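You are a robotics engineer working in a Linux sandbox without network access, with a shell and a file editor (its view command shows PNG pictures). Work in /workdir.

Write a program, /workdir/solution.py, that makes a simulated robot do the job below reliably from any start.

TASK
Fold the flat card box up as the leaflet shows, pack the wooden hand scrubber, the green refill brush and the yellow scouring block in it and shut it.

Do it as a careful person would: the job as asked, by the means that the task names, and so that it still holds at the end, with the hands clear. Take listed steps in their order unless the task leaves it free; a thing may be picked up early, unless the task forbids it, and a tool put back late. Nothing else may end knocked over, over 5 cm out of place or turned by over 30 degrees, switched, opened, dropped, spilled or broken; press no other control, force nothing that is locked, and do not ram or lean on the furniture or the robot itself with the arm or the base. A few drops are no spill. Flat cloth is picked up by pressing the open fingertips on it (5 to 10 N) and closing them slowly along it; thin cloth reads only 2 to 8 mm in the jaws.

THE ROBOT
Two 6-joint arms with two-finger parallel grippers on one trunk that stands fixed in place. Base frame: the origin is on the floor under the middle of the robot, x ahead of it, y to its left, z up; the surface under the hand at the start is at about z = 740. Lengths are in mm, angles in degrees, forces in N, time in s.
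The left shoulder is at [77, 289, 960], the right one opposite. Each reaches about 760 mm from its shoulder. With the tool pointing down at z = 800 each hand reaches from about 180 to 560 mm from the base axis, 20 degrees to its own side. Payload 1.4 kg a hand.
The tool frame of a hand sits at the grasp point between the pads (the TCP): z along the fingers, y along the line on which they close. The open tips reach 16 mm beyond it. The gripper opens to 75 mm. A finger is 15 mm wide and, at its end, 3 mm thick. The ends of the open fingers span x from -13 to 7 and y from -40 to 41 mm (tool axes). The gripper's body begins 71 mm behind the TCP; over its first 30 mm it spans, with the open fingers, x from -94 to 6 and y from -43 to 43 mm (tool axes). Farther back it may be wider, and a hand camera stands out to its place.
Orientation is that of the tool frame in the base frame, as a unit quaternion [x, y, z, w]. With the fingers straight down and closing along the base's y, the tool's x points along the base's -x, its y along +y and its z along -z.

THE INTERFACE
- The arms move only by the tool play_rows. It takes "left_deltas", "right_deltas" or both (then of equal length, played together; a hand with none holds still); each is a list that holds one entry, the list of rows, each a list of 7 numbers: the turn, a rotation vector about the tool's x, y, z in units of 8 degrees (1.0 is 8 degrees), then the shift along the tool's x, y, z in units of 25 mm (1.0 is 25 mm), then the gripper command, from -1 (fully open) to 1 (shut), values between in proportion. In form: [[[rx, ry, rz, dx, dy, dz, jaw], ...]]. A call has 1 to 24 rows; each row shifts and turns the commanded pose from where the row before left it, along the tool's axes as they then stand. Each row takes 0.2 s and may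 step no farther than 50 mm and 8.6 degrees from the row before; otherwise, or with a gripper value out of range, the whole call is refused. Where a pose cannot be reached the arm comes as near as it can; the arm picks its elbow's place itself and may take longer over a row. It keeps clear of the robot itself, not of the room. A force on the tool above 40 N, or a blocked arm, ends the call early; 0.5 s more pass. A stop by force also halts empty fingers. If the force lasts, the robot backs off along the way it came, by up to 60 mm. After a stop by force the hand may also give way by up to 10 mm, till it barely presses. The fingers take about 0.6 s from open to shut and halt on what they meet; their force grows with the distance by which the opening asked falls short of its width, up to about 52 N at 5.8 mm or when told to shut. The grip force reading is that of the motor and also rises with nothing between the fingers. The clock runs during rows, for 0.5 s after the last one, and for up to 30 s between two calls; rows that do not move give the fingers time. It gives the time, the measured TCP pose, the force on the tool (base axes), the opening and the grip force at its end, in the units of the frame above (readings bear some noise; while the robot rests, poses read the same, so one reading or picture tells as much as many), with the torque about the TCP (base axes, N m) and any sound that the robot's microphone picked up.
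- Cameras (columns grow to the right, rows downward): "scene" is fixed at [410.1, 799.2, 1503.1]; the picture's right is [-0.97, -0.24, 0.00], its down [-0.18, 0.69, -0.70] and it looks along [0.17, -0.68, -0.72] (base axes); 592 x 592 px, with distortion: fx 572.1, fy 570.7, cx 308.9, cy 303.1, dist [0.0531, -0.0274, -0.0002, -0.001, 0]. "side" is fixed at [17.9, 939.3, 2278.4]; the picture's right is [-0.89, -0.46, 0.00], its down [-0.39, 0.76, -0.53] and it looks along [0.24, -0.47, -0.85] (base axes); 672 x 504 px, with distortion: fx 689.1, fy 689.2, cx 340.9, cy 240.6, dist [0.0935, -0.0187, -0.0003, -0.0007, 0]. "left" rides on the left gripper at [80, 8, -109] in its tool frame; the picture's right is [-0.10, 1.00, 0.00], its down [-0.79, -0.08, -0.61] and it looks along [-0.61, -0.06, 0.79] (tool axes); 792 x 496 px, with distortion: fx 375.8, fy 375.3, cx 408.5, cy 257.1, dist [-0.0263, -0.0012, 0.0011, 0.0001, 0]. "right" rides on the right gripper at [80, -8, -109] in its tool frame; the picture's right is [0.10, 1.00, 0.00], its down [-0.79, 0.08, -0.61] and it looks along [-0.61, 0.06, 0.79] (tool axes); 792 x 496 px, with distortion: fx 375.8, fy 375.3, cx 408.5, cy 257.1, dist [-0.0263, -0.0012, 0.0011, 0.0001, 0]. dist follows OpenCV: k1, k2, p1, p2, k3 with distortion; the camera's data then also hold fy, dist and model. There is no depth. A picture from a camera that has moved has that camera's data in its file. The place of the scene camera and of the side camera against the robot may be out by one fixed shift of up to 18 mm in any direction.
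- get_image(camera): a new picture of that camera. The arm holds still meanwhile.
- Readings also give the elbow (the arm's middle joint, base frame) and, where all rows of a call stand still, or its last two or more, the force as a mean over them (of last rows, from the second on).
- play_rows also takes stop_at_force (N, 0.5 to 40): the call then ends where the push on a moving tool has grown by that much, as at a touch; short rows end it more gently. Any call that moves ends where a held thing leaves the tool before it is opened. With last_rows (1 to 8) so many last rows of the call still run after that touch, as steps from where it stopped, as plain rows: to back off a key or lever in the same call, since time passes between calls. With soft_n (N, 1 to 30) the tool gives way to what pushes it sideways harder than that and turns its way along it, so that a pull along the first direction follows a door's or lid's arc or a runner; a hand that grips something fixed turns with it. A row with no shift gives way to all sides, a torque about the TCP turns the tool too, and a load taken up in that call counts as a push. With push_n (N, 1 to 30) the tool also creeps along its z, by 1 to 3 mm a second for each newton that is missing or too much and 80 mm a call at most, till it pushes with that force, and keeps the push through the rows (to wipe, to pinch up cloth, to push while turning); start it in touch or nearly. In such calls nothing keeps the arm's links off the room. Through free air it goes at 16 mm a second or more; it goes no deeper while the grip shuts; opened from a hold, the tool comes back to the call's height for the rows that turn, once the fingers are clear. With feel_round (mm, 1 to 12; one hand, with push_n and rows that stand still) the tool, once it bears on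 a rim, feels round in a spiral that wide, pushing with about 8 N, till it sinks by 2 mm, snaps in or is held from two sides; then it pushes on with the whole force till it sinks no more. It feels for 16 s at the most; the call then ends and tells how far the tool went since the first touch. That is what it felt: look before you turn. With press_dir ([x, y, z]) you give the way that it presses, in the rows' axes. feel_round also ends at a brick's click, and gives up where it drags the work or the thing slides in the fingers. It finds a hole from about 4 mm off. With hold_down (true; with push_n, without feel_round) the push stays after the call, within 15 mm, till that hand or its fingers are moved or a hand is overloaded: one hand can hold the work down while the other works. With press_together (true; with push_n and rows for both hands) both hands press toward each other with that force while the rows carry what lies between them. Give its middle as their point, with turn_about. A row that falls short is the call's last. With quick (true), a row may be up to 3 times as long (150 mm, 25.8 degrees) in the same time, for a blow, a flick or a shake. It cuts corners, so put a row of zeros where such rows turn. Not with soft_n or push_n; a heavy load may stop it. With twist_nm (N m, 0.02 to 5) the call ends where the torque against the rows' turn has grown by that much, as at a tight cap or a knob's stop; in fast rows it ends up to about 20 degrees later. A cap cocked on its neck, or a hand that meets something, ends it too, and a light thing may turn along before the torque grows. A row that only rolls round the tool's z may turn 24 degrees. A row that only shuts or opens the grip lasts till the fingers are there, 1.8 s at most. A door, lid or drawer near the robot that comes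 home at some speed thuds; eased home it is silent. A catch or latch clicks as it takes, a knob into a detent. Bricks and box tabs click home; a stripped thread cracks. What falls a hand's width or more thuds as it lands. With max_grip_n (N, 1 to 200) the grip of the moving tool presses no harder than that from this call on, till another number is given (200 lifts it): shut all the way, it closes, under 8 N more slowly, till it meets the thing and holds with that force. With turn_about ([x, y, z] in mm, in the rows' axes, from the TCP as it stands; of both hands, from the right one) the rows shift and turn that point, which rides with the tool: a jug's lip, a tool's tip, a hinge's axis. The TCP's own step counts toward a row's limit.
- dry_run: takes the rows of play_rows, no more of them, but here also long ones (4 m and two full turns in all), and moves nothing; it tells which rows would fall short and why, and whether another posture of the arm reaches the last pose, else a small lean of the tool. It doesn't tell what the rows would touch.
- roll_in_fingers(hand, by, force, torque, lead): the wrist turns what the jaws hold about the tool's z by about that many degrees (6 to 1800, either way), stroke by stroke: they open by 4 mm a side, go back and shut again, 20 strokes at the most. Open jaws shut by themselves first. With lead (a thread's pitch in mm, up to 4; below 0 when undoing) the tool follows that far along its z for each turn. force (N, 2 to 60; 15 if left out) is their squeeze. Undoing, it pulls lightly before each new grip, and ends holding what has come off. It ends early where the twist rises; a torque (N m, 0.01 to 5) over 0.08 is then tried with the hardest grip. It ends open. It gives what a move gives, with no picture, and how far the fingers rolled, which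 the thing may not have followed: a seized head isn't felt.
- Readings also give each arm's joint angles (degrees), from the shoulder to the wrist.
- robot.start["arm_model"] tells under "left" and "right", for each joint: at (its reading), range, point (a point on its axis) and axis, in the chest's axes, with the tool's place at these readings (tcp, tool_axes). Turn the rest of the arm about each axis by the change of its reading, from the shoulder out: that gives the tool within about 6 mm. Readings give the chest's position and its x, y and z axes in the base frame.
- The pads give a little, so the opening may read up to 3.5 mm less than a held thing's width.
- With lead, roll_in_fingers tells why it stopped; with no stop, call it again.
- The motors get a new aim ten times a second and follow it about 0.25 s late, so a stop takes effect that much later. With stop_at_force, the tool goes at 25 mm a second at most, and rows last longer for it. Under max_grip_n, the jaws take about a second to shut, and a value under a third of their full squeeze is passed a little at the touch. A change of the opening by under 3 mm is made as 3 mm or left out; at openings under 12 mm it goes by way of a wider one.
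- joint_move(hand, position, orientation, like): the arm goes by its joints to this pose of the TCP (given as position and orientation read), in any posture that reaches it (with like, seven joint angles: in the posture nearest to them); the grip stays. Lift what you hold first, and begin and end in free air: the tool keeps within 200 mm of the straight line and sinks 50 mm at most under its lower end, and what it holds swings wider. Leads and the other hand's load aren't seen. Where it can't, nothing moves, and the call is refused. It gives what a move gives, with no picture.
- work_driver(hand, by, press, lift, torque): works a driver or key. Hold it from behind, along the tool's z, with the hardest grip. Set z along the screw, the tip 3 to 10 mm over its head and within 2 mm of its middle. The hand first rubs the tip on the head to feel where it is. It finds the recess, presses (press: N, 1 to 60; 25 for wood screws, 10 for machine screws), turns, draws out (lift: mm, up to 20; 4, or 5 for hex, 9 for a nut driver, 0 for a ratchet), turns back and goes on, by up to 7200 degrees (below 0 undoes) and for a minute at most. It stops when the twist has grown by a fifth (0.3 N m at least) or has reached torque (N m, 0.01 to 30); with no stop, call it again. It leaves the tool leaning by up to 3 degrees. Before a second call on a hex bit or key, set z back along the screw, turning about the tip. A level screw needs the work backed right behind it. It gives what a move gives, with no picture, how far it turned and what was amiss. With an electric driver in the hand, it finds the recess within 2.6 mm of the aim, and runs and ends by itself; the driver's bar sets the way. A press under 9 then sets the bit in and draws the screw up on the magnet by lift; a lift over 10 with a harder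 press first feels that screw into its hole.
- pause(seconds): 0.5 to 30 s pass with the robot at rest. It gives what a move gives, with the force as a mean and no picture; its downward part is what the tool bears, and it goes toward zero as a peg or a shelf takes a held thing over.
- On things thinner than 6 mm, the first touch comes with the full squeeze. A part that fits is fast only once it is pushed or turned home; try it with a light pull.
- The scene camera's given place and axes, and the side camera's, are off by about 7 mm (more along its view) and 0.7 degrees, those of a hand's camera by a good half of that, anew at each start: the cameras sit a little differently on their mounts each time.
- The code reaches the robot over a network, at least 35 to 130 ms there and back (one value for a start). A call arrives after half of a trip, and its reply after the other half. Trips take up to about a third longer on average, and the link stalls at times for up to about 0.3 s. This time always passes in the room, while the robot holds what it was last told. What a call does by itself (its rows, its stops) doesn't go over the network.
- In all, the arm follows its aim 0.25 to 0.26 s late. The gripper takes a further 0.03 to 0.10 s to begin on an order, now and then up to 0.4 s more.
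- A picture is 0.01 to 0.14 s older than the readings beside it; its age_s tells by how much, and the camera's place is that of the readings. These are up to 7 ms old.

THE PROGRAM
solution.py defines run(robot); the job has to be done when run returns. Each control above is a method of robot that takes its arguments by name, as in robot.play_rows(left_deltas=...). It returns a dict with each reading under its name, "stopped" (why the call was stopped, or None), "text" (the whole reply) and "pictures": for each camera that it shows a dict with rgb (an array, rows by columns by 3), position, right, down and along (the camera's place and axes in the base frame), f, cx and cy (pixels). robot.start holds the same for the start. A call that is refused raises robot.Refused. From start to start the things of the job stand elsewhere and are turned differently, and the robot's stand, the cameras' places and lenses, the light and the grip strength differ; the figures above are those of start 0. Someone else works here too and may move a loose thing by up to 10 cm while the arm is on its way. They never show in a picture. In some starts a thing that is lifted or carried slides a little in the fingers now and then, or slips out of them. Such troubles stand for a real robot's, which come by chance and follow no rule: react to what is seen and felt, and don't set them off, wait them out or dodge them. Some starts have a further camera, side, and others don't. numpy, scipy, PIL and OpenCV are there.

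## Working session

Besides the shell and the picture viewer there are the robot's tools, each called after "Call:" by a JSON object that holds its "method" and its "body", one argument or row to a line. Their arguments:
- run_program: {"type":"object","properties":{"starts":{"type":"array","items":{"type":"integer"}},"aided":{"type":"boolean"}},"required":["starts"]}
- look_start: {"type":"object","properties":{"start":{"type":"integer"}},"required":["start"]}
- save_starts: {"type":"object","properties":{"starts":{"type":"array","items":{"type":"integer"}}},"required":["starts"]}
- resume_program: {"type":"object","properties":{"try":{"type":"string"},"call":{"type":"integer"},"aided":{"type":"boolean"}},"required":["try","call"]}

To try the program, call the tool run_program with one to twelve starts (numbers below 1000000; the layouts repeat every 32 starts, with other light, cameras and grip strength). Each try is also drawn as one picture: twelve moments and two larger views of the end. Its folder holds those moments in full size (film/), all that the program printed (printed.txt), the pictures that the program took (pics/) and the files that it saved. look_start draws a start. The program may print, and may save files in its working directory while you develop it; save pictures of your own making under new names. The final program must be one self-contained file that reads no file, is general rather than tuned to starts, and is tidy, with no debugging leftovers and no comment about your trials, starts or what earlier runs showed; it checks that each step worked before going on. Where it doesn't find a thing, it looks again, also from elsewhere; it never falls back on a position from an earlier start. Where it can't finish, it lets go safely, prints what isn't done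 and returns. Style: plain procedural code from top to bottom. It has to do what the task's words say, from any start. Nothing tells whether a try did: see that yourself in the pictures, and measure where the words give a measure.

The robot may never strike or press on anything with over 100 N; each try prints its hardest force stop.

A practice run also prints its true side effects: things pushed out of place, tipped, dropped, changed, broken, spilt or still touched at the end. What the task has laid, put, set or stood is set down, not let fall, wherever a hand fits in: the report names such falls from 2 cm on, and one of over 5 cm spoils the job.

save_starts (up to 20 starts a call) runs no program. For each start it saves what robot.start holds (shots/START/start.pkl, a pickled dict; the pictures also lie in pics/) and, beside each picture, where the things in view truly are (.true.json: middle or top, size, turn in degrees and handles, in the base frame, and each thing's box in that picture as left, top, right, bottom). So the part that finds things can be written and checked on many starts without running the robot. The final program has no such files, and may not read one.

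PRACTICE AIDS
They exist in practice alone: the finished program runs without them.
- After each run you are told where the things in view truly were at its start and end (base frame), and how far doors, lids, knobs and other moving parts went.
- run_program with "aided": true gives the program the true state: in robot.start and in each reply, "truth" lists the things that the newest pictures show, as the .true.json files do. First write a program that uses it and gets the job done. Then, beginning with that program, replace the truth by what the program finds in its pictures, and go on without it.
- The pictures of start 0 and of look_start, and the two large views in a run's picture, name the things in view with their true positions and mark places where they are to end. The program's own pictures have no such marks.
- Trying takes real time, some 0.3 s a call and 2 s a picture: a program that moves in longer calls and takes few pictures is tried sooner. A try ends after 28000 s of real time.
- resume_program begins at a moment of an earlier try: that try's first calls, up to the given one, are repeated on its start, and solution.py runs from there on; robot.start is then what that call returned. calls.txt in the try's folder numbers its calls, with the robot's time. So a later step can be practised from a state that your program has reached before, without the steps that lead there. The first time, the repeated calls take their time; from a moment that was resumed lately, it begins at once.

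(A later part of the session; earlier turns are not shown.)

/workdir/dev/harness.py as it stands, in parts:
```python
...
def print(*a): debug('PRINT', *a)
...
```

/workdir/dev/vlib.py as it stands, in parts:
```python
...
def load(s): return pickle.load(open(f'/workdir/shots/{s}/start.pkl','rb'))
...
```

```bash
cd /workdir; grep -n "CHECKP" runs/071_start347/log.txt; sed -n 150,245p runs/071_start347/log.txt | cut -c1-210
```

```text
22:CHECKPOINT 0 114.8 real 148 cpu 20 ['225652', '204872']
57:CHECKPOINT 1 409.6 real 577 cpu 34 ['225652', '205740']
102:CHECKPOINT 2 748.2 real 1051 cpu 67 ['225652', '205764']
107:CHECKPOINT 3 785.3 real 1098 cpu 68 ['225652', '205768']
152:CHECKPOINT 4 1011.9 real 1509 cpu 85 ['225652', '205788']
237:CHECKPOINT 5 1665.7 real 2417 cpu 119 ['225652', '221296']
249:CHECKPOINT 6 1769.5 real 2540 cpu 132 ['225652', '221296']
256:CHECKPOINT 7 1852.4 real 2653 cpu 136 ['225652', '221296']
293:CHECKPOINT 8 2018.1 real 2834 cpu 144 ['225652', '221296']
333:CHECKPOINT 9 2272.0 real 3234 cpu 154 ['225652', '221368']
    strip 22 gap 9.3 grip 16 err [-5.1 -1.7 -0.4] LF=90 RF=90 LB=85 RB=89 IW=99 tip [  0.4 -75.7   7.1] F [ 1.  2. 20.]
  #61 look 0.93 at 376 172 -16 err [-5.  -5.  -0.3] LS=90 RS=90 LF=82(90) RF=84(90) LB=89(85) RB=94 FW=90 WT=84(81) IW=96
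CHECKPOINT 4 1011.9 real 1509 cpu 85 ['225652', '205788']
== back wall 0 left left side [ 30.  -20.2  29.5   0.4] -0.24
  #62 glance left 82/86 at 374 174 -16 err [-7.6 -3.1 -0.4]
 [2N 2.1] [3N 2.1] [4N 2.1] [3N 2.1] [2N 2.1] [2N 2.1] [2N 2.1]    led tip [-96.1  49.7  60.4] F [ 2. -1.  4.]
  #63 look 0.90 at 374 175 -15 err [-5.6 -3.2  0.  -0.3] LS=90 RS=90 LF=82(90) RF=84(90) LB=89 RB=94 FW=90 WT=84(81) IW=96 BW=35
  in place left lid wing -4.82
  place [ 290  130 -100] -0.71
  route [374.3 174.7 -15.2] [ 290  130 -100] [ 0.5 -1.  -0.7] [63. 56. 50. 47. 44. 44. 44. 46. 49. 53. 47. 22.]
  carry left left side [30.  -0.5 14.8  0.5] 4 -0.02
  #64 glance left 75/80 at 372 172 -15 err [-7.4 -5.7 -0.1 -0.4]
 [1N 2.1] [1N 2.1] [1N 2.1] [1N 2.1] [1N 2.1] [0N 2.1]    led tip [-97.2  33.   69.9] F [-1. -5.  0.]
  #65 look 0.94 at 298 131 -99 err [-5.7 -1.8 -0.6  0.5] LS=90 RS=90 LF=82(90) RF=84(90) LB=89 RB=94(88) FW=90 WT=84(81) IW=96 BW=35
== left lid wing 167 left [   7.8   -1.3    0.4 -209.5   35.6   -4.3] -0.8
  #66 glance right 43/50 at 299 130 -99 err [-4.8 -2.6 -0.6  0.5]
    holds tip [ 16.1 228.9   6.9] F [ 6. -1. 27.]
  #67 glance left 46/51 at 301 132 -99 err [-3.5 -0.7 -0.4  0.3]
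    table tip [-140.7  207.9    0. ] F [ 0. -7.  4.]
    bears tip [-135.3  208.7    0.5] F [-10.  -1.   3.]
    pried err [-3.4 -0.7 -0.4  0.1] LF=90 RB=88 LW=13 tip [-158.6  207.3   32.3] F [ 0. -5. -2.]
    table tip [-143.9  211.4    1.4] F [-0. -3.  7.]
    bears tip [-127.   208.8    3.6] F [-3. -1. -1.]
 [7 3.0N r35] [25 2.9N r34] [31 3.9N r33] [43 4.7N r33] [65 4.9N r32] [86 4.9N r32] [110 4.3N r33] [132 3.7N r31] [147 2.5N r32] [167 3.2N r32]    over err [-3.3 -0.7 -0.7  0.1] LF=90 RB=88 WT=81 LW=165 tip [-6
  #70 look 0.92 at 299 131 -99 err [-5.4 -1.5 -1.1  0.2] LS=90 RS=90 LF=82(90) RF=84(90) LB=89 RB=94(88) FW=90 WT=84(81) IW=96 BW=35 LW=91
== right lid wing 167 right [ 14.3  10.2  -0.7 217.2  39.2  -0.5] -0.71
  #71 glance left 54/55 at 297 129 -99 err [-7.2 -3.7 -0.4  0. ]
    holds tip [-12.2 164.1   5.4] F [-5. -4. 25.]
  #72 glance right 41/53 at 298 129 -99 err [-6.2 -3.4 -0.3 -0.1]
  RESYNC right [ 0.2  3.9 -0.4 -5.9  0.9 -0.6]
    table tip [144.  215.6   9.5] F [-1.  2. 13.]
    bears tip [ 62.8 213.5  25.2] F [ 2. -2. -1.]
    pried err [-6.2 -3.4 -0.3 -0.1] RB=88 tip [155.1 214.9  38.1] F [-4.  6. -1.]
    table tip [143.2 216.2   2.9] F [ 3. -3.  7.]
    bears tip [138.4 216.5   3. ] F [ 8. -7.  2.]
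 [2 3.0N r46] [33 1.6N r36] [57 0.5N r34] [74 0.0N r34] [90 0.1N r32] [103 0.0N r33] [120 0.0N r33] [135 0.2N r34] [154 0.4N r31] [171 0.4N r31]    over err [-6.  -3.3 -0.3 -0. ] RB=88 WT=81 tip [ 61.9 217.8  1
  #75 look 0.89 at 299 130 -99 err [-5.3 -2.9  0.1  0.1] LS=90 RS=90 LF=82(90) RF=84(90) LB=89 RB=94(88) FW=90 WT=84(81) IW=96 BW=35 LW=91
== right lid wing 167 right [ 12.5  11.3  -0.2 209.6  36.6  -1.7] -0.67
  #76 glance left 56/58 at 297 128 -99 err [-6.5 -4.2 -0.2  0. ]
    holds tip [-13.8 164.3   2.5] F [-7. -0. 25.]
  #77 glance right 44/52 at 301 135 -99 err [-2.8  2.3 -0.1  0. ]
  RESYNC right [-0.4  3.7  1.7 -6.8  0.7 -0.6]
    table tip [143.6 207.8  10.3] F [-1.  1. 12.]
    bears tip [ 54.2 207.9  26.9] F [ 1. -1. -1.]
    pried err [-2.8  2.4 -0.1  0. ] RB=88 tip [156.5 210.1  37.7] F [-4.  5. -0.]
  RESYNC right [ 0.9  3.1  0.8 -6.   1.4 -1. ]
    table tip [144.1 207.4   9.4] F [ 3.  2. 10.]
    bears tip [111.8 206.8  20.7] F [ 2. -5.  1.]
 [34 3.0N r23] [64 1.4N r34] [83 0.1N r35] [97 0.0N r29] [114 0.0N r33] [129 0.0N r33] [146 0.2N r33] [166 0.4N r32]    over err [-2.7  2.6 -0.   0.1] RB=88 WT=81 tip [ 61.7 210.3  19.7] F [-4.  5. -2.]
  #80 look 0.87 at 297 130 -99 err [-6.8 -2.4 -0.2  0.5] LS=90 RS=90 LF=82(90) RF=84(90) LB=89 RB=94(88) FW=90 WT=84(81) IW=96 BW=35 LW=91 RW=2
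== right lid wing 167 right [ 12.4  12.4  -0.9 216.2  37.    1.7] -0.76
  #81 glance left 59/72 at 299 131 -99 err [-5.2 -1.  -0.7  0.5]
    holds tip [-16.1 171.6   5.7] F [-8. -3. 27.]
  #82 glance right 44/52 at 301 135 -99 err [-3.1  2.6 -0.3  0.4]
  RESYNC right [-0.6  4.   0.9 -6.3  0.8 -0.7]
    table tip [143.2 214.1  10.4] F [ 1. -3. 11.]
    bears tip [ 42.8 210.4  31.2] F [ 3. -3.  0.]
    pried err [-3.1  2.6 -0.3  0.4] RB=88 tip [155.7 215.   36.8] F [-5.  6. -1.]
  RESYNC right [ 0.6  2.8  1.  -6.3  1.6 -0.8]
    table tip [143.4 214.    9.4] F [ 3.  0. 10.]
    bears tip [114.1 212.3  18.5] F [ 2. -5.  2.]
 [27 3.0N r24] [60 1.2N r34] [79 0.2N r35] [94 0.0N r33] [112 0.0N r33] [127 0.0N r34] [143 0.1N r33] [163 0.0N r33] [166 0.0N r35]    over err [-3.1  2.8 -0.3  0.5] RB=88 WT=81 tip [ 58.9 218.   20.2] F [ 4. -
  #85 look 0.89 at 297 129 -99 err [-6.4 -2.9  0.1  0.4] LS=90 RS=90 LF=82(90) RF=84(90) LB=89 RB=94(88) FW=90 WT=84(81) IW=96 BW=35 LW=91 RW=2
  in place right lid wing -0.7
  place [280  80 -84] -0.74
  route [297.4 128.9 -98.6] [280  80 -84] [-0.4  0.4  1.9] [27. 31. 33. 33. 35. 35. 35. 31. 31. 29. 27. 24.]
  carry left left side [30.   0.2 14.9  0.1] 2 -0.02
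  #86 glance left 78/97 at 295 129 -99 err [-9.4 -2.6 -0.4  0.4]
 [0N 2.1] [0N 2.1]    led tip [-97.3  30.2  70.4] F [-3. -5.  1.]
  #87 look 0.94 at 285 82 -83 err [-7.1 -1.5 -0.3  0.3] LS=90 RS=90 LF=82(90) RF=84(90) LB=89 RB=94(88) FW=90 WT=84(81) IW=96 BW=35 LW=91 RW=2
== right lid wing 167 right [ 10.7  12.5  -0.5 200.7  38.5   4.9] -0.79
  #88 glance left 42/47 at 288 83 -84 err [-5.  -0.8 -0.9  0.4]
    holds tip [-15.3 242.6   6. ] F [-4. -1. 24.]
  #89 glance right 37/45 at 286 83 -84 err [-6.3 -0.5 -1.   0.5]
    table tip [140.5 202.   -0.3] F [ 0. -1.  7.]
    bears tip [137.2 199.1  -0.4] F [15. -9.  2.]
    pried err [-6.2 -0.8 -0.9  0.3] RF=90 RB=88 RW=16 tip [156.8 198.7  25.4] F [-3.  6. -0.]
    table tip [139.7 203.1   6.7] F [-0.  2.  8.]
    bears tip [126.7 194.1   1.4] F [ 3. -6.  1.]
 [-6 3.0N r35] [16 2.7N r36] [27 3.2N r32] [35 3.7N r31] [49 4.2N r30] [71 4.7N r30] [93 4.3N r30] [116 3.3N r35] [139 2.4N r32] [156 2.8N r34] [169 3.2N r34]    over err [-6.1 -0.4 -0.9  0.3] RB=88 WT=81 RW=15
  #92 look 0.86 at 286 81 -83 err [-6.  -2.2 -0.2 -0.3] LS=90 RS=90 LF=82(90) RF=84(90) LB=89 RB=94(88) FW=90 WT=84(81) IW=96 BW=34 LW=90 RW=84
== right lid wing 171 right [  7.6  -0.7  -1.  209.3  39.8   6.1] -0.3
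  #93 glance left 49/52 at 287 81 -83 err [-5.2 -2.6 -0.5 -0.2]
    holds tip [-13.1 246.7   7. ] F [-7. -1. 24.]
  #94 glance right 30/38 at 286 83 -84 err [-6.2 -0.8 -1.  -0.4]
 [67 3.0N r34] [96 1.4N r36] [116 0.9N r28] [132 1.7N r33] [147 2.4N r34] [166 3.0N r34] [174 2.9N r33]    over err [-6.1 -0.8 -0.9 -0.4] RF=90 RB=88 RW=172 tip [ 59.6 212.5   8.5] F [-3.  9.  1.]
  #96 look 0.84 at 286 81 -83 err [-5.9 -2.8 -0.1  0. ] LS=90 RS=90 LF=82(90) RF=84(90) LB=89 RB=94(88) FW=90 WT=84(81) IW=96 BW=34 LW=90 RW=98
CHECKPOINT 5 1665.7 real 2417 cpu 119 ['225652', '221296']
  in place base -13.45
  place [390 110  -8] -0.47
  route [286.1  80.7 -83. ] [390 110  -8] [ 0.7 -1.1  0.9] [26. 26. 27. 30. 33. 38. 43. 51. 59. 68. 79. 90.]
  carry left left side [30.   0.6  7.5  0.6] 4 -0.0
  #97 glance left 77/97 at 283 80 -83 err [-9.5 -3.4 -0.5  0.1]
 [0N 2.1] [0N 2.1] [1N 2.1] [2N 2.1]    led tip [-97.8  30.   70.2] F [-3. -1.  5.]
  #98 look 0.91 at 390 112 -7 err [-6.9 -4.3 -0.5  0.4] LS=90 RS=90 LF=82(90) RF=84(90) LB=89 RB=94 FW=90 WT=84(81) IW=96 BW=35 LW=88(91) RW=101
== base 0 left left side [30.  0. -0. -1.] -0.47
```

```bash
cd /workdir/dev; cat > /tmp/tt.py <<'E'
import sys,glob,pickle
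last=None
for f in sorted(glob.glob('/workdir/runs/071_start347/v*.pkl')):
    d=pickle.load(open(f,'rb'))
    t=d['truth']
    ks=[k for k in t if 'tray' in k]
    s=str([(k,{a:b for a,b in t[k].items() if a not in('box','name')}) for k in ks])
    if s!=last: print(f[-8:], s[:300])
    last=s
E
python3 /tmp/tt.py; cat h_start.py
```

```text
v001.pkl []
v011.pkl [('grey order tray', {'centre': [398.0, -190.0, 746.0], 'size': [125.0, 280.0, 12.0], 'yaw': 175.0, 'tilt': 0, 'foot_top_z': [740.0, 752.0]})]
v015.pkl []
v024.pkl [('grey order tray', {'centre': [398.0, -190.0, 746.0], 'size': [125.0, 280.0, 12.0], 'yaw': 175.0, 'tilt': 0, 'foot_top_z': [740.0, 752.0]})]
v025.pkl []
v026.pkl [('grey order tray', {'centre': [398.0, -190.0, 746.0], 'size': [125.0, 280.0, 12.0], 'yaw': 175.0, 'tilt': 0, 'foot_top_z': [740.0, 752.0]})]
v028.pkl [('grey order tray', {'centre': [415.0, -160.0, 746.0], 'size': [125.0, 280.0, 12.0], 'yaw': 175.0, 'tilt': 0, 'foot_top_z': [740.0, 752.0]})]
v029.pkl []
v034.pkl [('grey order tray', {'centre': [415.0, -161.0, 746.0], 'size': [125.0, 280.0, 12.0], 'yaw': 175.0, 'tilt': 0, 'foot_top_z': [740.0, 752.0]})]
v035.pkl []
v067.pkl [('grey order tray', {'centre': [443.0, -169.0, 746.0], 'size': [125.0, 280.0, 12.0], 'yaw': 164.0, 'tilt': 0, 'foot_top_z': [740.0, 752.0]})]
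v070.pkl []
v072.pkl [('grey order tray', {'centre': [443.0, -169.0, 746.0], 'size': [125.0, 280.0, 12.0], 'yaw': 164.0, 'tilt': 0, 'foot_top_z': [740.0, 752.0]})]
v075.pkl []
v077.pkl [('grey order tray', {'centre': [462.0, -171.0, 746.0], 'size': [125.0, 280.0, 12.0], 'yaw': 171.0, 'tilt': 0, 'foot_top_z': [740.0, 752.0]})]
v080.pkl []
v082.pkl [('grey order tray', {'centre': [462.0, -172.0, 746.0], 'size': [125.0, 280.0, 12.0], 'yaw': 171.0, 'tilt': 0, 'foot_top_z': [740.0, 752.0]})]
v085.pkl [('grey order tray', {'centre': [463.0, -172.0, 746.0], 'size': [125.0, 280.0, 12.0], 'yaw': 171.0, 'tilt': 0, 'foot_top_z': [740.0, 752.0]})]
v086.pkl []
v087.pkl [('grey order tray', {'centre': [463.0, -172.0, 746.0], 'size': [125.0, 280.0, 12.0], 'yaw': 171.0, 'tilt': 0, 'foot_top_z': [740.0, 752.0]})]
v088.pkl []
v089.pkl [('grey order tray', {'centre': [463.0, -172.0, 746.0], 'size': [125.0, 280.0, 12.0], 'yaw': 171.0, 'tilt': 0, 'foot_top_z': [740.0, 752.0]})]
v092.pkl [('grey order tray', {'centre': [463.0, -172.0, 746.0], 'size': [125.0, 280.0, 12.0], 'yaw': 172.0, 'tilt': 0, 'foot_top_z': [740.0, 752.0]})]
v093.pkl []
v094.pkl [('grey order tray', {'centre': [463.0, -172.0, 746.0], 'size': [125.0, 280.0, 12.0], 'yaw': 172.0, 'tilt': 0, 'foot_top_z': [740.0, 752.0]})]
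v097.pkl []
v107.pkl [('grey order tray', {'centre': [472.0, -158.0, 746.0], 'size': [125.0, 280.0, 12.0], 'yaw': 171.0, 'tilt': 0, 'foot_top_z': [740.0, 752.0]})]
v108.pkl []
v115.pkl [('grey order tray', {'centre': [472.0, -158.0, 746.0], 'size': [125.0, 280.0, 12.0], 'yaw': 171.0, 'tilt': 0, 'foot_top_z': [740.0, 752.0]})]
v116.pkl []


# ---------------------------------------------------------------- learning the hands' errors and the room

FINGER_OUTLINE = np.array([(10.43, 65.19, -67.67), (8.59, 44.35, -12.76), (8.06, 39.81, 15.39), (6.82, 37.48, 15.48),
                           (-4.24, 37.41, 15.2), (-38.49, 37.6, -28.85)])  # open jaws, tool frame
FINGER_SPANS = [(.35, .9, 8), (.1, .92, 8), (.35, .65, 2), (.2, .8, 4), (.05, .6, 8)]
CAL_SPREAD = np.array([.6, .6, .6, 3, 2, 3, 12, 12, 8, 1.5, 1.5, 1.5])
CAL_VIEWS = [  # point of the blank; the camera's lean ahead, lean to its own side, roll and distance
    ((0, 60), (-10, 30, 0, 330)), ((-40, -40), (10, 5, -60, 220)), ((40, 120), (-35, 15, 50, 220)),
    ((0, 60), (0, 55, 40, 380)), ((0, 140), (20, 35, -20, 230)), ((40, -30), (-25, -15, 10, 220)),
    ((0, 40), (-35, 40, -50, 270))]


def fit_mount(view, mount):
    """The camera's pose in the tool frame, from the open fingers' outline, and the share of that which was found."""
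    ways = np.repeat(np.diff(FINGER_OUTLINE, axis=0), [n for *_, n in FINGER_SPANS], 0)
    X = np.vstack([np.linspace(a + (b - a) * t0, a + (b - a) * t1, n)
                   for a, b, (t0, t1, n) in zip(FINGER_OUTLINE, FINGER_OUTLINE[1:], FINGER_SPANS)])
    sign = np.repeat([1, -1], len(X))
    X, ways = np.vstack([X, X * [1, -1, 1]]), np.vstack([ways, ways * [1, -1, 1]])
    grey, x = cv2.GaussianBlur(view['rgb'].mean(2), (0, 0), .7), np.zeros(6)
    for reach in (30, 15, 8, 5, 3, 3):
        poses = np.array([nudge(x + step, mount[:3, 3]) @ mount for step in np.eye(7, 6, -1) * .1])
        at, *moved = pixels(view, X, poses)
        normal = (pixels(view, X + ways / 100, poses[0]) - at)[:, ::-1] * [-1, 1]
        normal *= (sign / norm(normal))[:, None]
        offsets = np.arange(-reach - 1.5, reach + 1.6, .25)
        level = sample(grey, at[:, None] + offsets[:, None] * normal[:, None])
        inside, outside = level[:, :-12], level[:, 12:]
        miss, top = peak((outside - inside) * (inside < np.maximum(60, .6 * outside)), offsets[6:-6])
        J = ((np.array(moved) - at) * normal).sum(-1).T * 10
        x += robust_step(J[top > 18], miss[top > 18], max(reach / 3, 1), .5, -x, np.repeat([10, .5], 3))[0]
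    return np.mean((top > 18) & (np.abs(miss) < .7)), nudge(x, mount[:3, 3]) @ mount


def find_blank(views):
    """The flat blank's state, wherever it lies, and the number of its outline's points that were found."""
    def found(box):
        return sum(fit_box([view], locate_box([view], box, 50, 10), {}, (15, 3), WIDE)[3][0].sum() for view in views)

    flat = dict.fromkeys(['tip', *list(PANELS)[1:]], 0.)
    boxes = [locate_box(views, dict(flat, x=430, y=100, yaw=yaw), 275, 40) for yaw in (0, 90, 180, -90)]
    return max(((box, found(box)) for box in boxes), key=second)


def viewpoint(h, points, wanted, other=None):
    """Joint angles that show the camera these points, as near as can be to the wanted leans, roll and distance."""
    points = np.reshape(points, (-1, 3))
    wanted = np.r_[np.multiply(wanted, [1, SIDE[h], SIDE[h], 1]), 20]

    def poses(P):
        camera = shift(points.mean(0)) @ leaning(P) @ shift(vec(0, 0, -P[..., 3]))
        return camera @ ry(P[..., 4]) @ shift(-S[h]['mount'][:3, 3])

    def score(P):
        q, X = joints(h, poses(P)), apply(inv(poses(P) @ S[h]['mount']), points)
        across, down = np.abs(X[..., 0] / X[..., 2]), X[..., 1] / X[..., 2]
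        beside_fingers = across - .1 - .7 * down
        shown = np.clip(np.min([.98 - across, down + .64, .28 - down, beside_fingers], 0) / .05, -1, 1).mean(1)
        return (3 * merit(q, clearance(h, q, 75, other=other), 50) + 10 * shown
                - (((P - wanted) / (30, 30, 60, 80, 10))**2).sum(1))

    return joints(h, poses(search(score, wanted - [45, 45, 130, 20, 12], wanted + [45, 45, 130, 150, 12])[0]))


def fit_arms(sightings):
    """Fits both arms' errors and the blank's place to sightings of hand, joints, camera pose over the blank and its
    covariance. Gives the sightings' misses in standard deviations."""
    noise, about = np.diag(np.repeat([1.2, .35], 3)**2), shift([0, 0, 150])

    def misses(x):
        B, cal, rows = blank_pose(dict(zip(PLACE, x[24:]))), dict(left=x[:12], right=x[12:24]), []
        for h, q, camera, covariance in sightings:
            D = inv(B @ camera @ about) @ true_pose(h, q, cal[h]) @ S[h]['mount'] @ about
            rows.append(np.linalg.solve(np.linalg.cholesky(covariance + noise), np.r_[D[:3, 3], turn_of(D)]))
        return np.array(rows)

    x = np.r_[S['left']['cal'], S['right']['cal'], [S['box'][key] for key in PLACE]]
    x = least_squares(lambda x: np.r_[misses(x).ravel(), x[:24] / np.tile(CAL_SPREAD, 2)], x, loss='soft_l1').x
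    S['left']['cal'], S['right']['cal'] = x[:12], x[12:24]
    S['box'].update(zip(PLACE, x[24:]))
    return np.abs(misses(x)).max(1)


def calibrate():
    """Looks at the flat blank from many postures. Gives the views, or None if they disagree."""
    sightings, views, best = [], [], {h: 0 for h in HANDS}
    for h, series in (('left', CAL_VIEWS[:3]), ('right', CAL_VIEWS), ('left', CAL_VIEWS[3:])):
        park(OTHER[h])
        for point, wanted in series:
            travel(h, viewpoint(h, apply(blank_pose(), [*point, 0]), wanted), 75)
            view = take_view(h)
            share, mount = fit_mount(view, inv(read_pose(h)) @ camera_pose(view))
            if share > best[h]:
                best[h], S[h]['mount'] = share, mount
            guesses = S['box'], locate_box([view], S['box'], 100, 30)
            fits = [fit_box([view], guess, {}, (15, 3), WIDE) for guess in guesses]
            box, (camera,), covariance, (found,) = max(fits, key=lambda fit: fit[3][0].sum())
            debug('  cal view', h, found.sum(), len(found), np.sqrt(np.diag(covariance)), 'mount', round(share, 2))
            if found.sum() > max(40, .6 * len(found)):
                sightings.append((h, view['q'], inv(blank_pose(box)) @ camera, covariance))
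                views.append(dict(view, rgb=None, tone=None))
                misses = fit_arms(sightings)
    enough = all(sum(view['hand'] == h for view in views) >= 4 for h in HANDS)
    debug('cal', S['left']['cal'], S['right']['cal'], len(views), misses)
    if enough and (misses > 4).sum() < 3:
        return [dict(view, pose=blank_pose() @ camera)
                for view, (_, _, camera, _), miss in zip(views, sightings, misses) if miss < 4]


def footprint(box, names=PANELS):
    """The cells of the grid over which these panels are."""
    cells = np.zeros(GRID.shape[:2], np.uint8)
    for name, T in panel_poses(box).items():
        if name in names:
            corners = apply(T, [(*corner, 0) for corner in PANELS[name][3]])
            cv2.fillConvexPoly(cells, cell_of(corners)[:, ::-1].round().astype(np.int32), 1)
    return cells > 0


def survey(views):
    """Maps the table's near edge and how far each place is from anything but bare table."""
    blank = footprint(S['box'])
    near = distance_transform_edt(~blank) * 5
    tints = []
    for view in views:
        at, eye = pixels(view, GRID), view['pose'][:3, 3]
        warm = sample(view['warm'], at)
        steep = norm(GRID - eye) < 2.7 * (eye[2] - TABLE)
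        shown = (sample(view['open'], at) > .99) & (sample(view['light'], at) > 3.5) & steep
        ring = shown & (near > 15) & (near < 90) & (GRID[..., 0] > 330)
        if ring.sum() > 100:
            tints.append(np.ma.array(warm - np.percentile(warm[ring], 70), mask=~shown))
    tint = np.ma.median(np.ma.array(tints), 0)
    wood = np.ma.masked_where((near < 15) | (np.abs(GRID[..., 1] - 75) > 400), tint > -.07)
    rows = binary_opening(wood.filled(False).sum(1) > np.maximum(.4 * wood.count(1), 15), iterations=2)
    S['edge'] = GRID[rows.argmax(), 0, 0]
    free = (near < 6) | (GRID[..., 0] < S['edge'] + 15)
    bare = binary_opening(binary_closing((np.abs(tint + .02) < .1).filled(False) | free), iterations=6) | free
    low = np.min([norm(GRID - S[name][:3, 3]) for name in ITEMS], 0) < 140
    S['clutter'] = [(height, np.maximum(distance_transform_edt(free) * 5 - 5, 0))
                    for height, free in ((26, bare), (60, bare | low))]
    debug('edge', S['edge'])


def start_up(robot):
    S.update(robot=robot, attempt=0, clicks=0, clutter=[], edge=0, loose=set(), unsure=[], doubted=0, seated=False,
             vacant=[], fallen={}, packed=False)
    for h in HANDS:
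        S[h] = dict(cal=np.zeros(12), load=np.zeros(6), gap=75)
    read(robot.start)
    pictures = robot.start['pictures']
    for h in HANDS:
        S[h].update(command=S[h]['q'], mount=inv(read_pose(h)) @ camera_pose(pictures[h]))
    views = [make_view(pictures[camera], camera_pose(pictures[camera])) for camera in ('scene', 'left')]
    for _ in range(3):
        S['box'], found = find_blank(views)
        debug('blank', found, [round(S['box'][key]) for key in PLACE])
        views = found > 120 and calibrate()
        if views:
            break
        for h in HANDS:
            travel(h, viewpoint(h, (430, 100 * SIDE[h], TABLE), (-10, 25, 0, 380), other_arm(h)))
        scene = take_picture('scene')
        views = [make_view(scene, camera_pose(scene)), take_view('left'), take_view('right')]
    else:
        raise Setback('the flat box was not found')
    names = list(ITEMS)
    new = find_item(names[0])
    for before, name in zip(names, names[1:]):
        S[name] = S[before]  # looked for first beside the one just found
        new += find_item(name, new)
    for h, y in (('right', -120), ('left', 250)):
        park(OTHER[h])
        near_edge = vec([200, 200, 400, 400], y + np.array([-130, 130, -130, 130]), TABLE)
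        travel(h, viewpoint(h, near_edge, (0, 10, 0, 380)), 0)
        new.append(take_view(h))
    scene = take_picture('scene')
    survey(views + new + [make_view(scene, camera_pose(scene))])
```

```bash
cd /workdir; sed -n 57,104p runs/071_start347/log.txt | cut -c1-200; cat dev/j_look.py
```

```text
CHECKPOINT 1 409.6 real 577 cpu 34 ['225652', '205740']
== left front ear 160 left [ -0.3  29.6  93.5 -28.7 -20.7 -24.5] -0.81
  #15 glance right 116/124 at 386 138 -96 err [-6.  -4.2 -0.5]
    holds tip [29.2 28.9  6.5] F [ 2. -1. 24.]
  #16 glance left 41/46 at 382 137 -96 err [-9.3 -4.8 -0.3]
 [-3 0.3N] [29 0.7N] [62 0.7N] [95 0.6N] [127 0.8N] [160 0.5N]    over err [-9.3 -4.9 -0.2] LS=78 LF=156 tip [-74.6 -29.9  13.6] F [ 1.  0. -2.]
  #18 look 0.84 at 386 139 -96 err [-5.4 -3.4 -0.6] LS=74 RS=88 LF=85 RF=-21 LB=-16 RB=-21
== left back ear 160 left [ -0.1  31.   36.5   7.9  -6.3 -17.3] -0.4
  #19 glance right 96/100 at 384 140 -96 err [-7.9 -1.9 -0.4]
    holds tip [ 33.3 -12.    3.8] F [ 1. -1. 24.]
  #20 glance left 75/82 at 387 141 -96 err [-4.6 -0.9 -0.2]
 [-3 0.2N] [30 1.3N] [62 0.8N] [95 0.4N] [127 0.3N] [160 0.4N]    over err [-4.7 -0.9 -0.2] LS=79 LB=157 tip [-77.5  31.1   9.1] F [ 2.  6. -1.]
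  #22 look 0.89 at 386 139 -96 err [-5.3 -3.6 -0.6] LS=78 RS=88 LF=84 RF=-21 LB=88(86) RB=-21
  in place right back ear -1.25
  place [385 140 -95] -1.25
  place [365  80 -95] -0.94
  route [386.5 139.2 -96.2] [365  80 -95] [-14.5   5.7   0.3] [20. 22. 23. 24. 29. 27. 25. 25. 25. 25. 27. 23.]
  carry left right side [30.  -0.2 -0.1 -0.5] 4 -0.0
  #23 glance left 73/81 at 388 140 -97 err [-3.7 -3.1 -0.9]
 [1N 2.1] [0N 2.1] [0N 2.1] [0N 2.1] [1N 2.1]    led tip [94.9 -1.1 29.4] F [4. 6. 0.]
  #24 look 0.94 at 361 81 -95 err [-7.8 -3.5 -0.7] LS=78 RS=87 LF=84 RF=-23 LB=88(86) RB=-21
== right back ear 160 right [ 11.8 -29.8 -56.1  -4.7   3.2 116.9] -1.82
  #25 glance left 76/90 at 365 83 -95 err [-4.6 -1.8 -0.5]
    holds tip [-67.8  98.8   4.5] F [-2.  3. 24.]
  #26 glance right 54/61 at 362 81 -94 err [-7.6 -4.4 -0.1]
 [-7 0.1N] [26 0.1N] [60 0.7N] [93 0.3N] [127 0.2N] [160 0.3N]    over err [-7.5 -4.2  0. ] RS=85 LB=86 RB=164 tip [77.  29.1  6.2] F [-5.  4. -2.]
  #28 look 0.87 at 363 81 -95 err [-6.3 -3.5 -0.9] LS=79 RS=79(83) LF=83 RF=-25(-22) LB=88 RB=92(89)
  in place right front ear -2.37
  place [385 140 -95] -1.35
  place [365  80 -95] -2.18
  place [365 100 -79] -1.45
  place [ 365  120 -111] -2.56
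  place [ 385  200 -103] -1.72
  place [385 200 -87] -0.93
  route [363.   81.5 -95.2] [385 200 -87] [-1.7 -2.6 -0.5] [20. 20. 20. 25. 25. 25. 20. 20. 20. 17. 20. 15.]
  carry left left side [30.  -0.1  0.2  0.5] 2 -0.0
  #29 glance left 72/98 at 363 81 -95 err [-6.4 -3.8 -1.1]
 [0N 2.1] [0N 2.1] [0N 2.1] [0N 2.1] [1N 2.1]    led tip [-95.6   0.3  31.7] F [-0. -2.  3.]
  #30 look 0.95 at 384 198 -87 err [-5.7 -3.2 -0.3] LS=88 RS=84 LF=82(85) RF=-20 LB=89(86) RB=90
== right front ear 160 right [ 23.3 -44.9 154.6 -29.8 -11.1 -68.8] -0.81
  #31 glance left 100/104 at 385 198 -87 err [-5.6 -3.4 -0.8]
    holds tip [-25.9  27.8   4.8] F [-0.  0. 24.]
  #32 glance right 33/42 at 385 199 -87 err [-4.8 -2.5 -0.6]
 [-7 0.2N] [26 0.3N] [60 1.0N] [93 0.9N] [127 0.8N] [160 0.5N]    over err [-4.6 -2.6 -0.6] LF=85 RF=163 LB=86 tip [ 77.3 -30.9  11.9] F [-0.  1.  1.]
  #34 look 0.95 at 384 199 -87 err [-5.6 -2.6 -0.3] LS=89 RS=85 LF=79(85) RF=85(88) LB=89(86) RB=93(89)
CHECKPOINT 2 748.2 real 1051 cpu 67 ['225652', '205764']
== right side 0 left right side [30.  -0.2 -0.1 -0.5] -0.0
  #35 glance left 73/85 at 386 197 -87 err [-3.5 -4.2 -0.6]


# ---------------------------------------------------------------- keeping track of the box

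ANGLES = np.arange(0, 113, 4)
LOOKS = [(-10, 30, 0, 340), (-30, 15, 50, 400), (10, 40, -50, 400)]


def track(views, box, unsure):
    """Fits the box to the views; the creases just worked are searched over their whole range. Gives the state and
    the share of its silhouette that was found."""
    place = dict(x=12, y=12, yaw=5)
    box = fit_box(views, box, place, reaches=(20, 14, 10, 7))[0]
    for names, angles in unsure:
        box = scan_angles(views, box, names, angles)
    loose = {name: 5 for name in sorted(S['loose']) if box[name] != 0}
    box, _, _, found = fit_box(views, box, {**place, **loose}, reaches=(10, 7, 5, 4, 4))
    if box['tip'] > 10:
        box['tip'] = box['back wall'] = (box['tip'] + box['back wall']) / 2
    else:
        box['tip'] = 0
    return box, sum(f.sum() for f in found) / (sum(len(f) for f in found) + 1)


def look(begin=0):
    """Finds the box anew with both hands' cameras, from other places if need be. A lid may have sprung open, and a
    tipped tray may have come down."""
    S['loose'].update(name for names, _ in S['unsure'] for name in names)
    guesses = [S['box']] + [state(SPRUNG)] * int(S['box']['lid'] > 45)
    shown = [(box, S['loose'] | {'base'}) for box in guesses]
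    shown += [(with_angles(S['box'], names, angle), names)
              for names, angles in S['unsure'] for angle in angles[[0, -1]]]
    points = np.vstack([apply(T, RIM[name]) for box, names in shown
                        for name, T in panel_poses(box).items() if name in names])
    every = [([name], ANGLES) for name in PANELS if name in S['loose']]
    for wanted in np.roll(LOOKS, -begin, 0):
        left = viewpoint('left', points, wanted)
        right = viewpoint('right', points, wanted, arm_balls('left', left, 75))
        travel('right', right, 0)
        travel('left', left, 0)
        views = [take_view(h) for h in HANDS]
        debug_views(views, True)
        fits = [track(views, guess, S['unsure']) for guess in guesses]
        if max(fits, key=second)[1] < .75:
            others = [locate_box(views, guess, 125, 40) for guess in guesses]
            others += [state({'tip': 0})] * bool(S['box']['tip'])
            fits += [track(views, guess, S['unsure']) for guess in others]
        box, share = max(fits, key=second)
        if share < .55:
            box, share = max((box, share), track(views, box, S['unsure'] + every), key=second)
        debug_box('look %.2f' % share, box)
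        if share > .55:
            S.update(box=box, unsure=[])
            return
    raise Setback('the box is not to be seen as it should be')


def approach(h, T, distance, gap):
    """Goes to within this distance of a pose and makes sure from there that the box is where it was. A poor view is
    not heeded again where a proper look has since found the box unmoved."""
    travel(h, joints(h, stand_off(h, T, distance)), gap)
    view, place = take_view(h), blank_pose()[:3, 3]
    box, _, _, (found,) = fit_box([view], S['box'], dict(x=4, y=4, yaw=2))
    debug_views([view], None)
    debug_box('glance %s %d/%d' % (h, found.sum(), len(found)), box, False)
    if (len(found) <= 25 or found.mean() > .3) and norm(blank_pose(box)[:3, 3] - place) < 12:
        S['box'] = box
    elif norm(place - S['doubted']) > 6:
        S['doubted'] = place
        raise Setback('the box has moved')
```

```bash
cd /workdir; cat > /tmp/tt2.py <<'E'
import sys,glob,pickle,os
import numpy as np
for r in sorted(glob.glob('/workdir/runs/0[67]*_start*')):
    last={}; out=[]
    for f in sorted(glob.glob(r+'/v*.pkl')):
        try: t=pickle.load(open(f,'rb'))['truth']
        except Exception as e: continue
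        for k in t:
            if 'tray' in k and 'centre' in t[k]:
                c=np.r_[t[k]['centre'][:2],t[k]['yaw']]
                if k in last and np.abs(c-last[k]).max()>4: out.append('%s %s'%(f[-7:-4],(c-last[k]).astype(int)))
                if k not in last: out.append(str(c.astype(int)))
                last[k]=c
    if len(out)>1: print(os.path.basename(r),*out)
E
python3 /tmp/tt2.py; ls runs | grep -c '^0[67]'; ls runs/06[1-9]*/v001.pkl runs/07*/v001.pkl | wc -l
```

```text
061_start40 [ 451 -113   59] 091 [ 9  7 -2]
061_start41 [ 401 -102  100] 085 [18  1  1]
063_start13 [ 350 -119   98] 075 [-5  2  0]
063_start18 [ 299 -191   80] 080 [-6  1  0]
063_start29 [ 526 -141  152] 084 [11 12  0]
064_start19 [ 365 -168 -167] 086 [18 -1  0]
064_start49 [534   3  96] 085 [19  4  1]
064_start67 [ 439 -106 -106] 078 [ 9 -2  0]
065_start100 [ 459 -134  136] 086 [13 24 -1]
065_start110 [ 510 -147  -72] 055 [19  5 -1]
065_start112 [ 524 -146   17] 056 [-3  9  0]
065_start113 [534   3  96] 078 [17  7 -1]
065_start118 [ 488 -160  -87] 067 [23  3  0]
065_start120 [ 513 -144   77] 057 [7 1 0]
065_start127 [ 533 -139   95] 056 [11  5  0]
067_start132 [ 459 -134  136] 059 [ 3 15 -1]
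067_start136 [ 451 -112   59] 064 [2 5 0]
067_start137 [ 401 -102  100] 069 [ 9 -4  0]
067_start142 [ 510 -147  -72] 056 [21  9  0]
067_start145 [534   3  96] 075 [ 7 -1  0]
070_start324 [ 459 -134  136] 087 [ 7 11  0]
070_start328 [ 451 -112   59] 098 [ 0 13  0]
070_start334 [ 510 -147  -72] 085 [18  5  0]
070_start351 [ 533 -139   95] 085 [9 1 0]
071_start323 [ 439 -106 -106] 090 [11  1  0]
071_start329 [ 401 -102  100] 087 [ 4  7 -1]
071_start336 [ 524 -146   17] 084 [ 2  9 -1]
071_start337 [534   3  96] 133 [ 5  0 -1]
071_start344 [ 513 -143   77] 082 [21 -3  0]
071_start347 [ 398 -190  175] 028 [17 30  0] 067 [ 28  -8 -11] 077 [19 -2  7] 107 [ 9 14 -1]
071_start369 [534   3  96] 116 [5 0 0]
109
96
```

```bash
cd /workdir/dev; cat off.py; cat allmock.sh; cat b.sh; cat sub.py; cat final.py; cat harness.py | head -120; grep -h "^== " ../runs/07[01]*/log.txt ../runs/06[57]*/log.txt | awk '{v=$NF; if (v<-1.2) print $2,$3,$4,v}' | sort | head -70
```

```text
import pickle,sys,time,builtins
debug=lambda *a,**k:builtins.print(*a,**k)
show=debug_reply=debug_views=debug_box=checkpoint=lambda *a,**k:None
exec(''.join(open('/workdir/dev/'+f).read() for f in open('/workdir/dev/parts.txt').read().split()+['draw.py']))
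np.set_printoptions(suppress=True,precision=1,linewidth=200)
for h in HANDS: S[h]=dict(cal=np.zeros(12),q=np.array([-30,0,95,70,90,0.]),gap=0,load=np.zeros(6))
S.update(attempt=0,clutter=[],edge=0,clicks=0,loose=set(),unsure=[],reply={h+'_finger_gap':0 for h in HANDS})
FLAT={n:0. for n in PANELS if n!='base'}
S['box']=dict(x=400.,y=105.,yaw=-95.,tip=0.,**FLAT)
TRAY={**{n:90. for n in PANELS if 'side' in n or 'ear' in n},'front wall':90,'wall top':85,'inner wall':94}
#!/bin/bash
# allmock.sh [layouts] : kinematic dry runs from the synthetic checkpoints
mkdir -p /tmp/mk; cp /workdir/solution.py /tmp/mk/solution.py
echo ${@:-$(seq 0 31)} | tr ' ' '\n' | xargs -P 2 -I{} sh -c 'OPENBLAS_NUM_THREADS=1 SOL=/tmp/mk/solution.py nice -n 15 python3 /workdir/dev/mock2.py syn_start{} 0 > /tmp/mk/{}.txt 2>&1'
#!/bin/bash
# b.sh [STOP] [RUN STEP]   (env SHOWS=0 to skip the debug pictures)
cd /workdir/dev; r=None; [ -n "$2" ] && r="('$2', $3)"
{ cat $(cat parts.txt) harness.py; echo "STOP, RESUME, SHOWS = ${1:-None}, $r, ${SHOWS:-1}"; [ -n "$EXTRA" ] && cat $EXTRA; } > ../solution.py; python3 -m py_compile ../solution.py
def sub(f,*pairs):
    f='/workdir/dev/'+f; s=open(f).read()
    for a,b in zip(pairs[::2],pairs[1::2]):
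        assert s.count(a)==1,(f,a,s.count(a)); s=s.replace(a,b)
    open(f,'w').write(s)
def cut(f,a,b,new):
    f='/workdir/dev/'+f; s=open(f).read(); i=s.index(a); j=s.index(b,i) if b else len(s)
    open(f,'w').write(s[:i]+new+s[j:])
# final.py : builds the finished program from the parts, without the debug lines
import re,subprocess
src=''.join(open('/workdir/dev/'+p).read() for p in open('/workdir/dev/parts.txt').read().split())
src=''.join(l for l in src.splitlines(True) if not re.match(r'\s*(debug\w*|show|checkpoint)\(',l))
head=open('/workdir/dev/head.txt').read()
open('/workdir/solution.py','w').write(head+src)
compile(src,'s','exec')
assert not re.search(r'debug|show\(|checkpoint|RESUME',src), re.findall(r'.*(?:debug|show\(|checkpoint|RESUME).*',src)
print(len(src.splitlines()),'lines; longest',max(map(len,src.splitlines())))

import os, pickle, time, builtins
np.set_printoptions(suppress=True, linewidth=200, precision=1)
ROLL_SHOWS = (3, 4, 5, 6, 7, 8, 9)
MOCK = os.getcwd() == '/tmp/mock'; T0 = time.time(); TRUTH = {}; COUNT = [0]
def debug(*a, **k):
    if MOCK: return builtins.print(*a, **k)
    with open('log.txt', 'a') as f: builtins.print(*a, **k, file=f)
def print(*a): debug('PRINT', *a)
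def debug_reply():
    r = S['reply']
    if r.get('heard') or r['stopped'] or 'out of reach' in r['text']:
        debug('  ODD', r.get('heard'), r['stopped'], [l[:150] for l in r['text'].split('\n') if 'out of reach' in l])
        if 'thud' in str(r.get('heard')) or r['stopped'] and 'held thing' not in r['stopped']:
            import traceback
            debug('     ', [f.name for f in traceback.extract_stack()[-7:-2]], *[(np.delete(r[h + '_joint angles'], 2), r[h + '_wrist_force']) for h in HANDS])
def take_picture(camera):
    g = S['robot'].get_image(camera=camera); listen(g)
    if TRUTH.get('t') != S['reply']['t']: TRUTH.clear()
    TRUTH.update({t['name']: t for t in g.get('truth', [])}, t=S['reply']['t'])
    return g['pictures'][camera]
def saved(): return {k: v for k, v in S.items() if k not in ('robot', 'reply')}
def checkpoint(name):
    r = S['robot'].pause(seconds=.5); read(r)
def debug_resume(robot):
    import glob, re
    runs = [d for d in glob.glob('/workdir/runs/%s*' % RESUME[0]) if MOCK and d.endswith(RESUME[0]) or not MOCK and os.path.exists(d + '/log.txt') and any(abs(float(t) - robot.start['t']) < .3 for t in re.findall('CHECKPOINT %d (\\S+)' % RESUME[1], open(d + '/log.txt').read()))]
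    S.update(pickle.load(open('%s/ck_%d.pkl' % (runs[0], RESUME[1]), 'rb'))); S['robot'] = robot; S.setdefault('attempt', 0); S.setdefault('vacant', []); S.setdefault('fallen', {}); S.setdefault('doubted', 0); S.setdefault('packed', RESUME[1] > 7)
    if MOCK: robot.mock_sync(S)
    read(robot.start)
    return RESUME[1]
SHORT = {'left side':'LS','right side':'RS','left front ear':'LF','right front ear':'RF','left back ear':'LB','right back ear':'RB','front wall':'FW','wall top':'WT','inner wall':'IW','back wall':'BW','lid':'LID','lid flap':'FL','left lid wing':'LW','right lid wing':'RW'}
def true_box(T, box):
    now = {n: T['flat card box ' + n]['now'] for n in SHORT if 'flat card box ' + n in T}
    seen = {n: T[k]['centre'] for n in PANELS for k in ['flat card box' + (' ' + n) * (n != 'base')] if k in T}
    if len(seen) < 3: return None, now
    K = PLACE + ('tip',) * bool(box['tip']); x0 = np.array([box[k] for k in K], float)
    def f(x):
        Ps = panel_poses({**box, **now, **dict(zip(K, x))})
        return np.concatenate([apply(Ps[n], [*(np.min(PANELS[n][3], 0) + np.max(PANELS[n][3], 0)) / 2, 1.5]) - c for n, c in seen.items()] + [(x - x0) * .01])
    return dict(zip(K, least_squares(f, x0, loss='soft_l1').x)), now
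def debug_box(tag, box, angles=True):
    p, now = true_box(TRUTH, box)
    o = '  #%d %s at %.0f %.0f %.0f' % (COUNT[0], tag, *[box[k] for k in PLACE])
    if p: o += ' err %s' % np.array([box[k] - p[k] for k in p])
    if angles: o += ' ' + ' '.join('%s=%.0f' % (SHORT[n], box[n]) + ('(%.0f)' % now[n] if n in now and abs(now[n] - box[n]) > 2.5 else '') for n in SHORT if abs(box[n]) > .5 or abs(now.get(n, 0)) > 2.5)
    debug(o)
def debug_tight(h, clear, wanted):
    if (clear - wanted).min() < -8: debug('TRAVEL tight', h, clear[::2].round())
_start_up = start_up
def start_up(robot):
    n = debug_resume(robot) if RESUME else _start_up(robot) or checkpoint('0') or 0
    STEPS[:] = [(name, lambda step=step, i=i: (step(), checkpoint(str(i + 1)))) for i, (name, step) in enumerate(STEPS)][n:STOP]
def debug_views(views, worked):
    COUNT[0] += 1
    if MOCK: return
    V = [dict({k: x for k, x in v.items() if k not in ('rgb', 'light', 'warm', 'tone', 'open')}, png=cv2.imencode('.png', v['rgb'])[1]) for v in views]
    pickle.dump(dict(S={k: v for k, v in saved().items() if k != 'clutter'}, views=V, worked=worked, truth=dict(TRUTH)), open('v%03d.pkl' % COUNT[0], 'wb'))
def show(tag, h=None, tip=TIP, cam=None):
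    o = '    ' + tag
    if cam and SHOWS and not MOCK:
        pic = take_picture(cam); COUNT[0] += 1
        cv2.imwrite('s%03d_%s.png' % (COUNT[0], tag.split()[0]), pic['rgb'][..., ::-1])
        p, now = true_box(TRUTH, S['box'])
        if p: o += ' err %s' % np.array([S['box'][k] - p[k] for k in p])
        o += ' ' + ' '.join('%s=%.0f' % (SHORT[n], v) for n, v in now.items() if abs(v - S['box'][n]) > 2.5)
        if h and tag[0] == 'k' and 'inner wall' in now and not S['seated']:
            X = apply(inv(plane('inner wall', state(now))) @ true_pose(h), [TIP + [0, s * opening(h) / 2, 0] for s in (1, -1)])
            o += ' r,off %s' % X[X[:, 2].argmin() if opening(h) < 3 else np.abs(X[:, 2]).argmin(), ::2]
    if h: o += ' tip %s F %s' % (apply(inv(blank_pose()) @ true_pose(h), tip).round(1), (blank_pose()[:3, :3].T @ np.array(S['reply'][h + '_wrist_force'])).round(0))
    debug(o)
front wall 0 -1.21
front wall 0 -1.21
front wall 0 -1.21
front wall 0 -1.31
front wall 0 -1.32
front wall 0 -1.33
front wall 0 -1.34
front wall 0 -1.34
front wall 0 -1.35
left front ear -1.26
left lid wing -1.31
left lid wing -1.31
left side 151 -1.21
left side 151 -1.22
left side 151 -1.23
left side 151 -1.23
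left side 151 -1.24
left side 151 -1.25
left side 151 -1.27
lid flap 0 -1.71
pack wooden hand -1.55
pack wooden hand -1.64
pack wooden hand -1.85
pack wooden hand -1.89
pack wooden hand -1.92
pack wooden hand -22.29
pack wooden hand -23.44
pack wooden hand -27.11
pack wooden hand -9.49
pack yellow scouring -1.44
pack yellow scouring -4.09
right back ear -1.27
right back ear -1.28
right back ear -1.42
right back ear -1.48
right back ear -1.49
right back ear -1.52
right back ear -1.58
right back ear -1.71
right back ear -1.82
right back ear -1.82
right back ear -1.88
right back ear -1.9
right back ear -1.91
right back ear -1.97
right front ear -1.3
right front ear -1.33
right lid wing -1.23
right lid wing -1.28
right lid wing -1.28
right lid wing -1.36
```

```bash
cd /workdir; for f in runs/07[01]*/log.txt runs/06[57]*/log.txt; do awk -v f=$f '/in place/{buf=$0} /^  place/{buf=buf" |"$0} /^== right back ear/{ if ($NF<-1.4) print f, buf, "=>", $0; } /^== /{buf=""}' $f; done | sed 's/  */ /g; s/place//g' | cut -c1-420
```

```text
runs/070_start325/log.txt in  right back ear -2.19 |  [405 160 -87] -2.37 |  [405 120 -71] -2.3 |  [445 160 -95] -3.12 |  [385 200 -95] -1.93 |  [365 140 -79] -1.58 |  [445 140 -79] -2.24 |  [ 425 200 -103] -2.19 |  [385 200 -79] -2.0 |  [425 200 -79] -2.13 |  [405 240 -87] -2.76 => == right back ear 160 right [ -5.5 -42.7 32. -4.5 -7.3 31.3] -1.42
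runs/070_start337/log.txt in  right back ear -2.2 |  [405 200 -79] -2.34 |  [365 160 -71] -2.5 |  [445 200 -79] -2.18 |  [365 220 -87] -2.07 |  [425 240 -87] -2.43 |  [385 260 -95] -2.31 |  [385 240 -71] -1.79 |  [425 240 -71] -2.21 |  [ 425 280 -103] -2.27 |  [465 240 -87] -2.42 => == right back ear 160 left [ -9.3 -14.6 -61.2 8.1 17.9 74.2] -1.97
runs/071_start336/log.txt in  right back ear -2.01 |  [405 140 -87] -2.3 |  [445 120 -87] -2.21 |  [385 180 -95] -1.82 |  [425 180 -95] -1.98 |  [365 140 -87] -1.62 |  [405 100 -71] -2.02 |  [385 180 -79] -2.02 |  [425 180 -79] -2.67 |  [ 405 220 -103] -2.05 |  [405 220 -87] -2.28 => == right back ear 160 right [-15.6 -35.4 8.6 5.2 -9.3 91.1] -1.48
runs/071_start337/log.txt in  right back ear -1.97 |  [405 200 -79] -2.23 |  [365 160 -71] -2.54 |  [445 200 -79] -2.6 |  [365 220 -87] -2.09 |  [425 240 -87] -2.07 |  [385 260 -95] -2.27 |  [385 240 -71] -1.74 |  [425 240 -71] -2.49 |  [ 425 280 -103] -2.67 |  [465 240 -87] -2.81 => == right back ear 160 left [-10.4 -15.1 -49.6 4.5 -7.7 54.5] -1.9
runs/071_start347/log.txt in  right back ear -1.25 |  [385 140 -95] -1.25 |  [365 80 -95] -0.94 => == right back ear 160 right [ 11.8 -29.8 -56.1 -4.7 3.2 116.9] -1.82
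runs/071_start369/log.txt in  right back ear -2.24 |  [405 200 -79] -2.14 |  [365 160 -71] -2.09 |  [445 200 -79] -2.18 |  [365 220 -87] -1.65 |  [425 240 -87] -2.26 |  [385 260 -95] -2.21 |  [385 240 -71] -1.73 |  [425 240 -71] -2.24 |  [ 425 280 -103] -1.96 |  [465 240 -87] -2.77 => == right back ear 160 right [ -5.4 -41.5 27.5 -24.3 -0.3 -27.7] -1.91
runs/071_start369/log.txt in  right back ear -2.08 |  [405 190 -79] -2.24 |  [375 200 -79] -1.84 |  [435 200 -79] -2.27 |  [395 240 -87] -2.11 |  [355 160 -71] -2.22 |  [425 250 -95] -2.17 |  [465 190 -79] -2.69 |  [365 250 -95] -1.96 |  [395 240 -71] -1.7 |  [345 210 -79] -1.78 => == right back ear 166 left [-13.5 -18.8 -66.5 5.3 1.8 119.2] -1.88
runs/065_start101/log.txt in  right back ear -2.04 |  [405 160 -87] -2.26 |  [405 120 -71] -2.48 |  [445 160 -87] -2.05 |  [385 200 -95] -2.03 |  [425 200 -95] -2.11 |  [365 140 -79] -1.44 |  [385 200 -79] -2.1 |  [425 200 -79] -2.18 |  [445 120 -71] -2.68 |  [ 405 240 -103] -2.19 => == right back ear 160 right [ -4.9 -41.5 20.6 -6.2 -9.1 58.1] -1.58
runs/065_start112/log.txt in  right back ear -2.0 |  [405 120 -87] -2.65 |  [385 160 -95] -1.63 |  [425 160 -95] -2.0 |  [445 120 -87] -2.35 |  [405 100 -71] -2.25 |  [385 160 -79] -1.8 |  [425 160 -79] -2.25 |  [ 405 200 -103] -1.94 |  [405 200 -87] -2.08 |  [365 100 -71] -2.15 => == right back ear 160 right [ -9.6 -33.8 19. -8.7 -7.7 39.3] -1.49
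runs/065_start113/log.txt in  right back ear -2.83 |  [405 200 -79] -2.33 |  [365 160 -71] -2.32 |  [445 200 -79] -2.52 |  [365 220 -87] -1.77 |  [425 240 -87] -2.37 |  [385 260 -95] -2.25 |  [385 240 -71] -1.76 |  [425 240 -71] -2.43 |  [ 425 280 -103] -1.71 |  [465 240 -87] -2.98 => == right back ear 160 right [-14. -36.3 -15.1 -13.6 -5. 1. ] -1.82
runs/067_start133/log.txt in  right back ear -2.56 |  [405 160 -87] -2.15 |  [405 120 -71] -2.58 |  [445 160 -87] -3.0 |  [385 200 -95] -1.71 |  [425 200 -95] -2.16 |  [365 140 -79] -1.47 |  [385 200 -79] -2.02 |  [425 200 -79] -2.18 |  [445 120 -71] -2.65 |  [ 405 240 -103] -2.13 => == right back ear 160 right [ -6.8 -40.2 36.1 -6.3 -8. 37.3] -1.52
runs/067_start145/log.txt in  right back ear -2.35 |  [405 200 -79] -2.13 |  [365 200 -79] -1.94 |  [445 200 -79] -2.11 |  [385 240 -87] -2.17 |  [425 240 -87] -2.54 |  [345 160 -71] -2.18 |  [385 240 -71] -1.78 |  [425 240 -71] -2.43 |  [405 280 -95] -2.08 |  [345 240 -87] -2.19 => == right back ear 160 left [-11.1 -15.4 -58.4 8.9 11.2 64. ] -1.71
```

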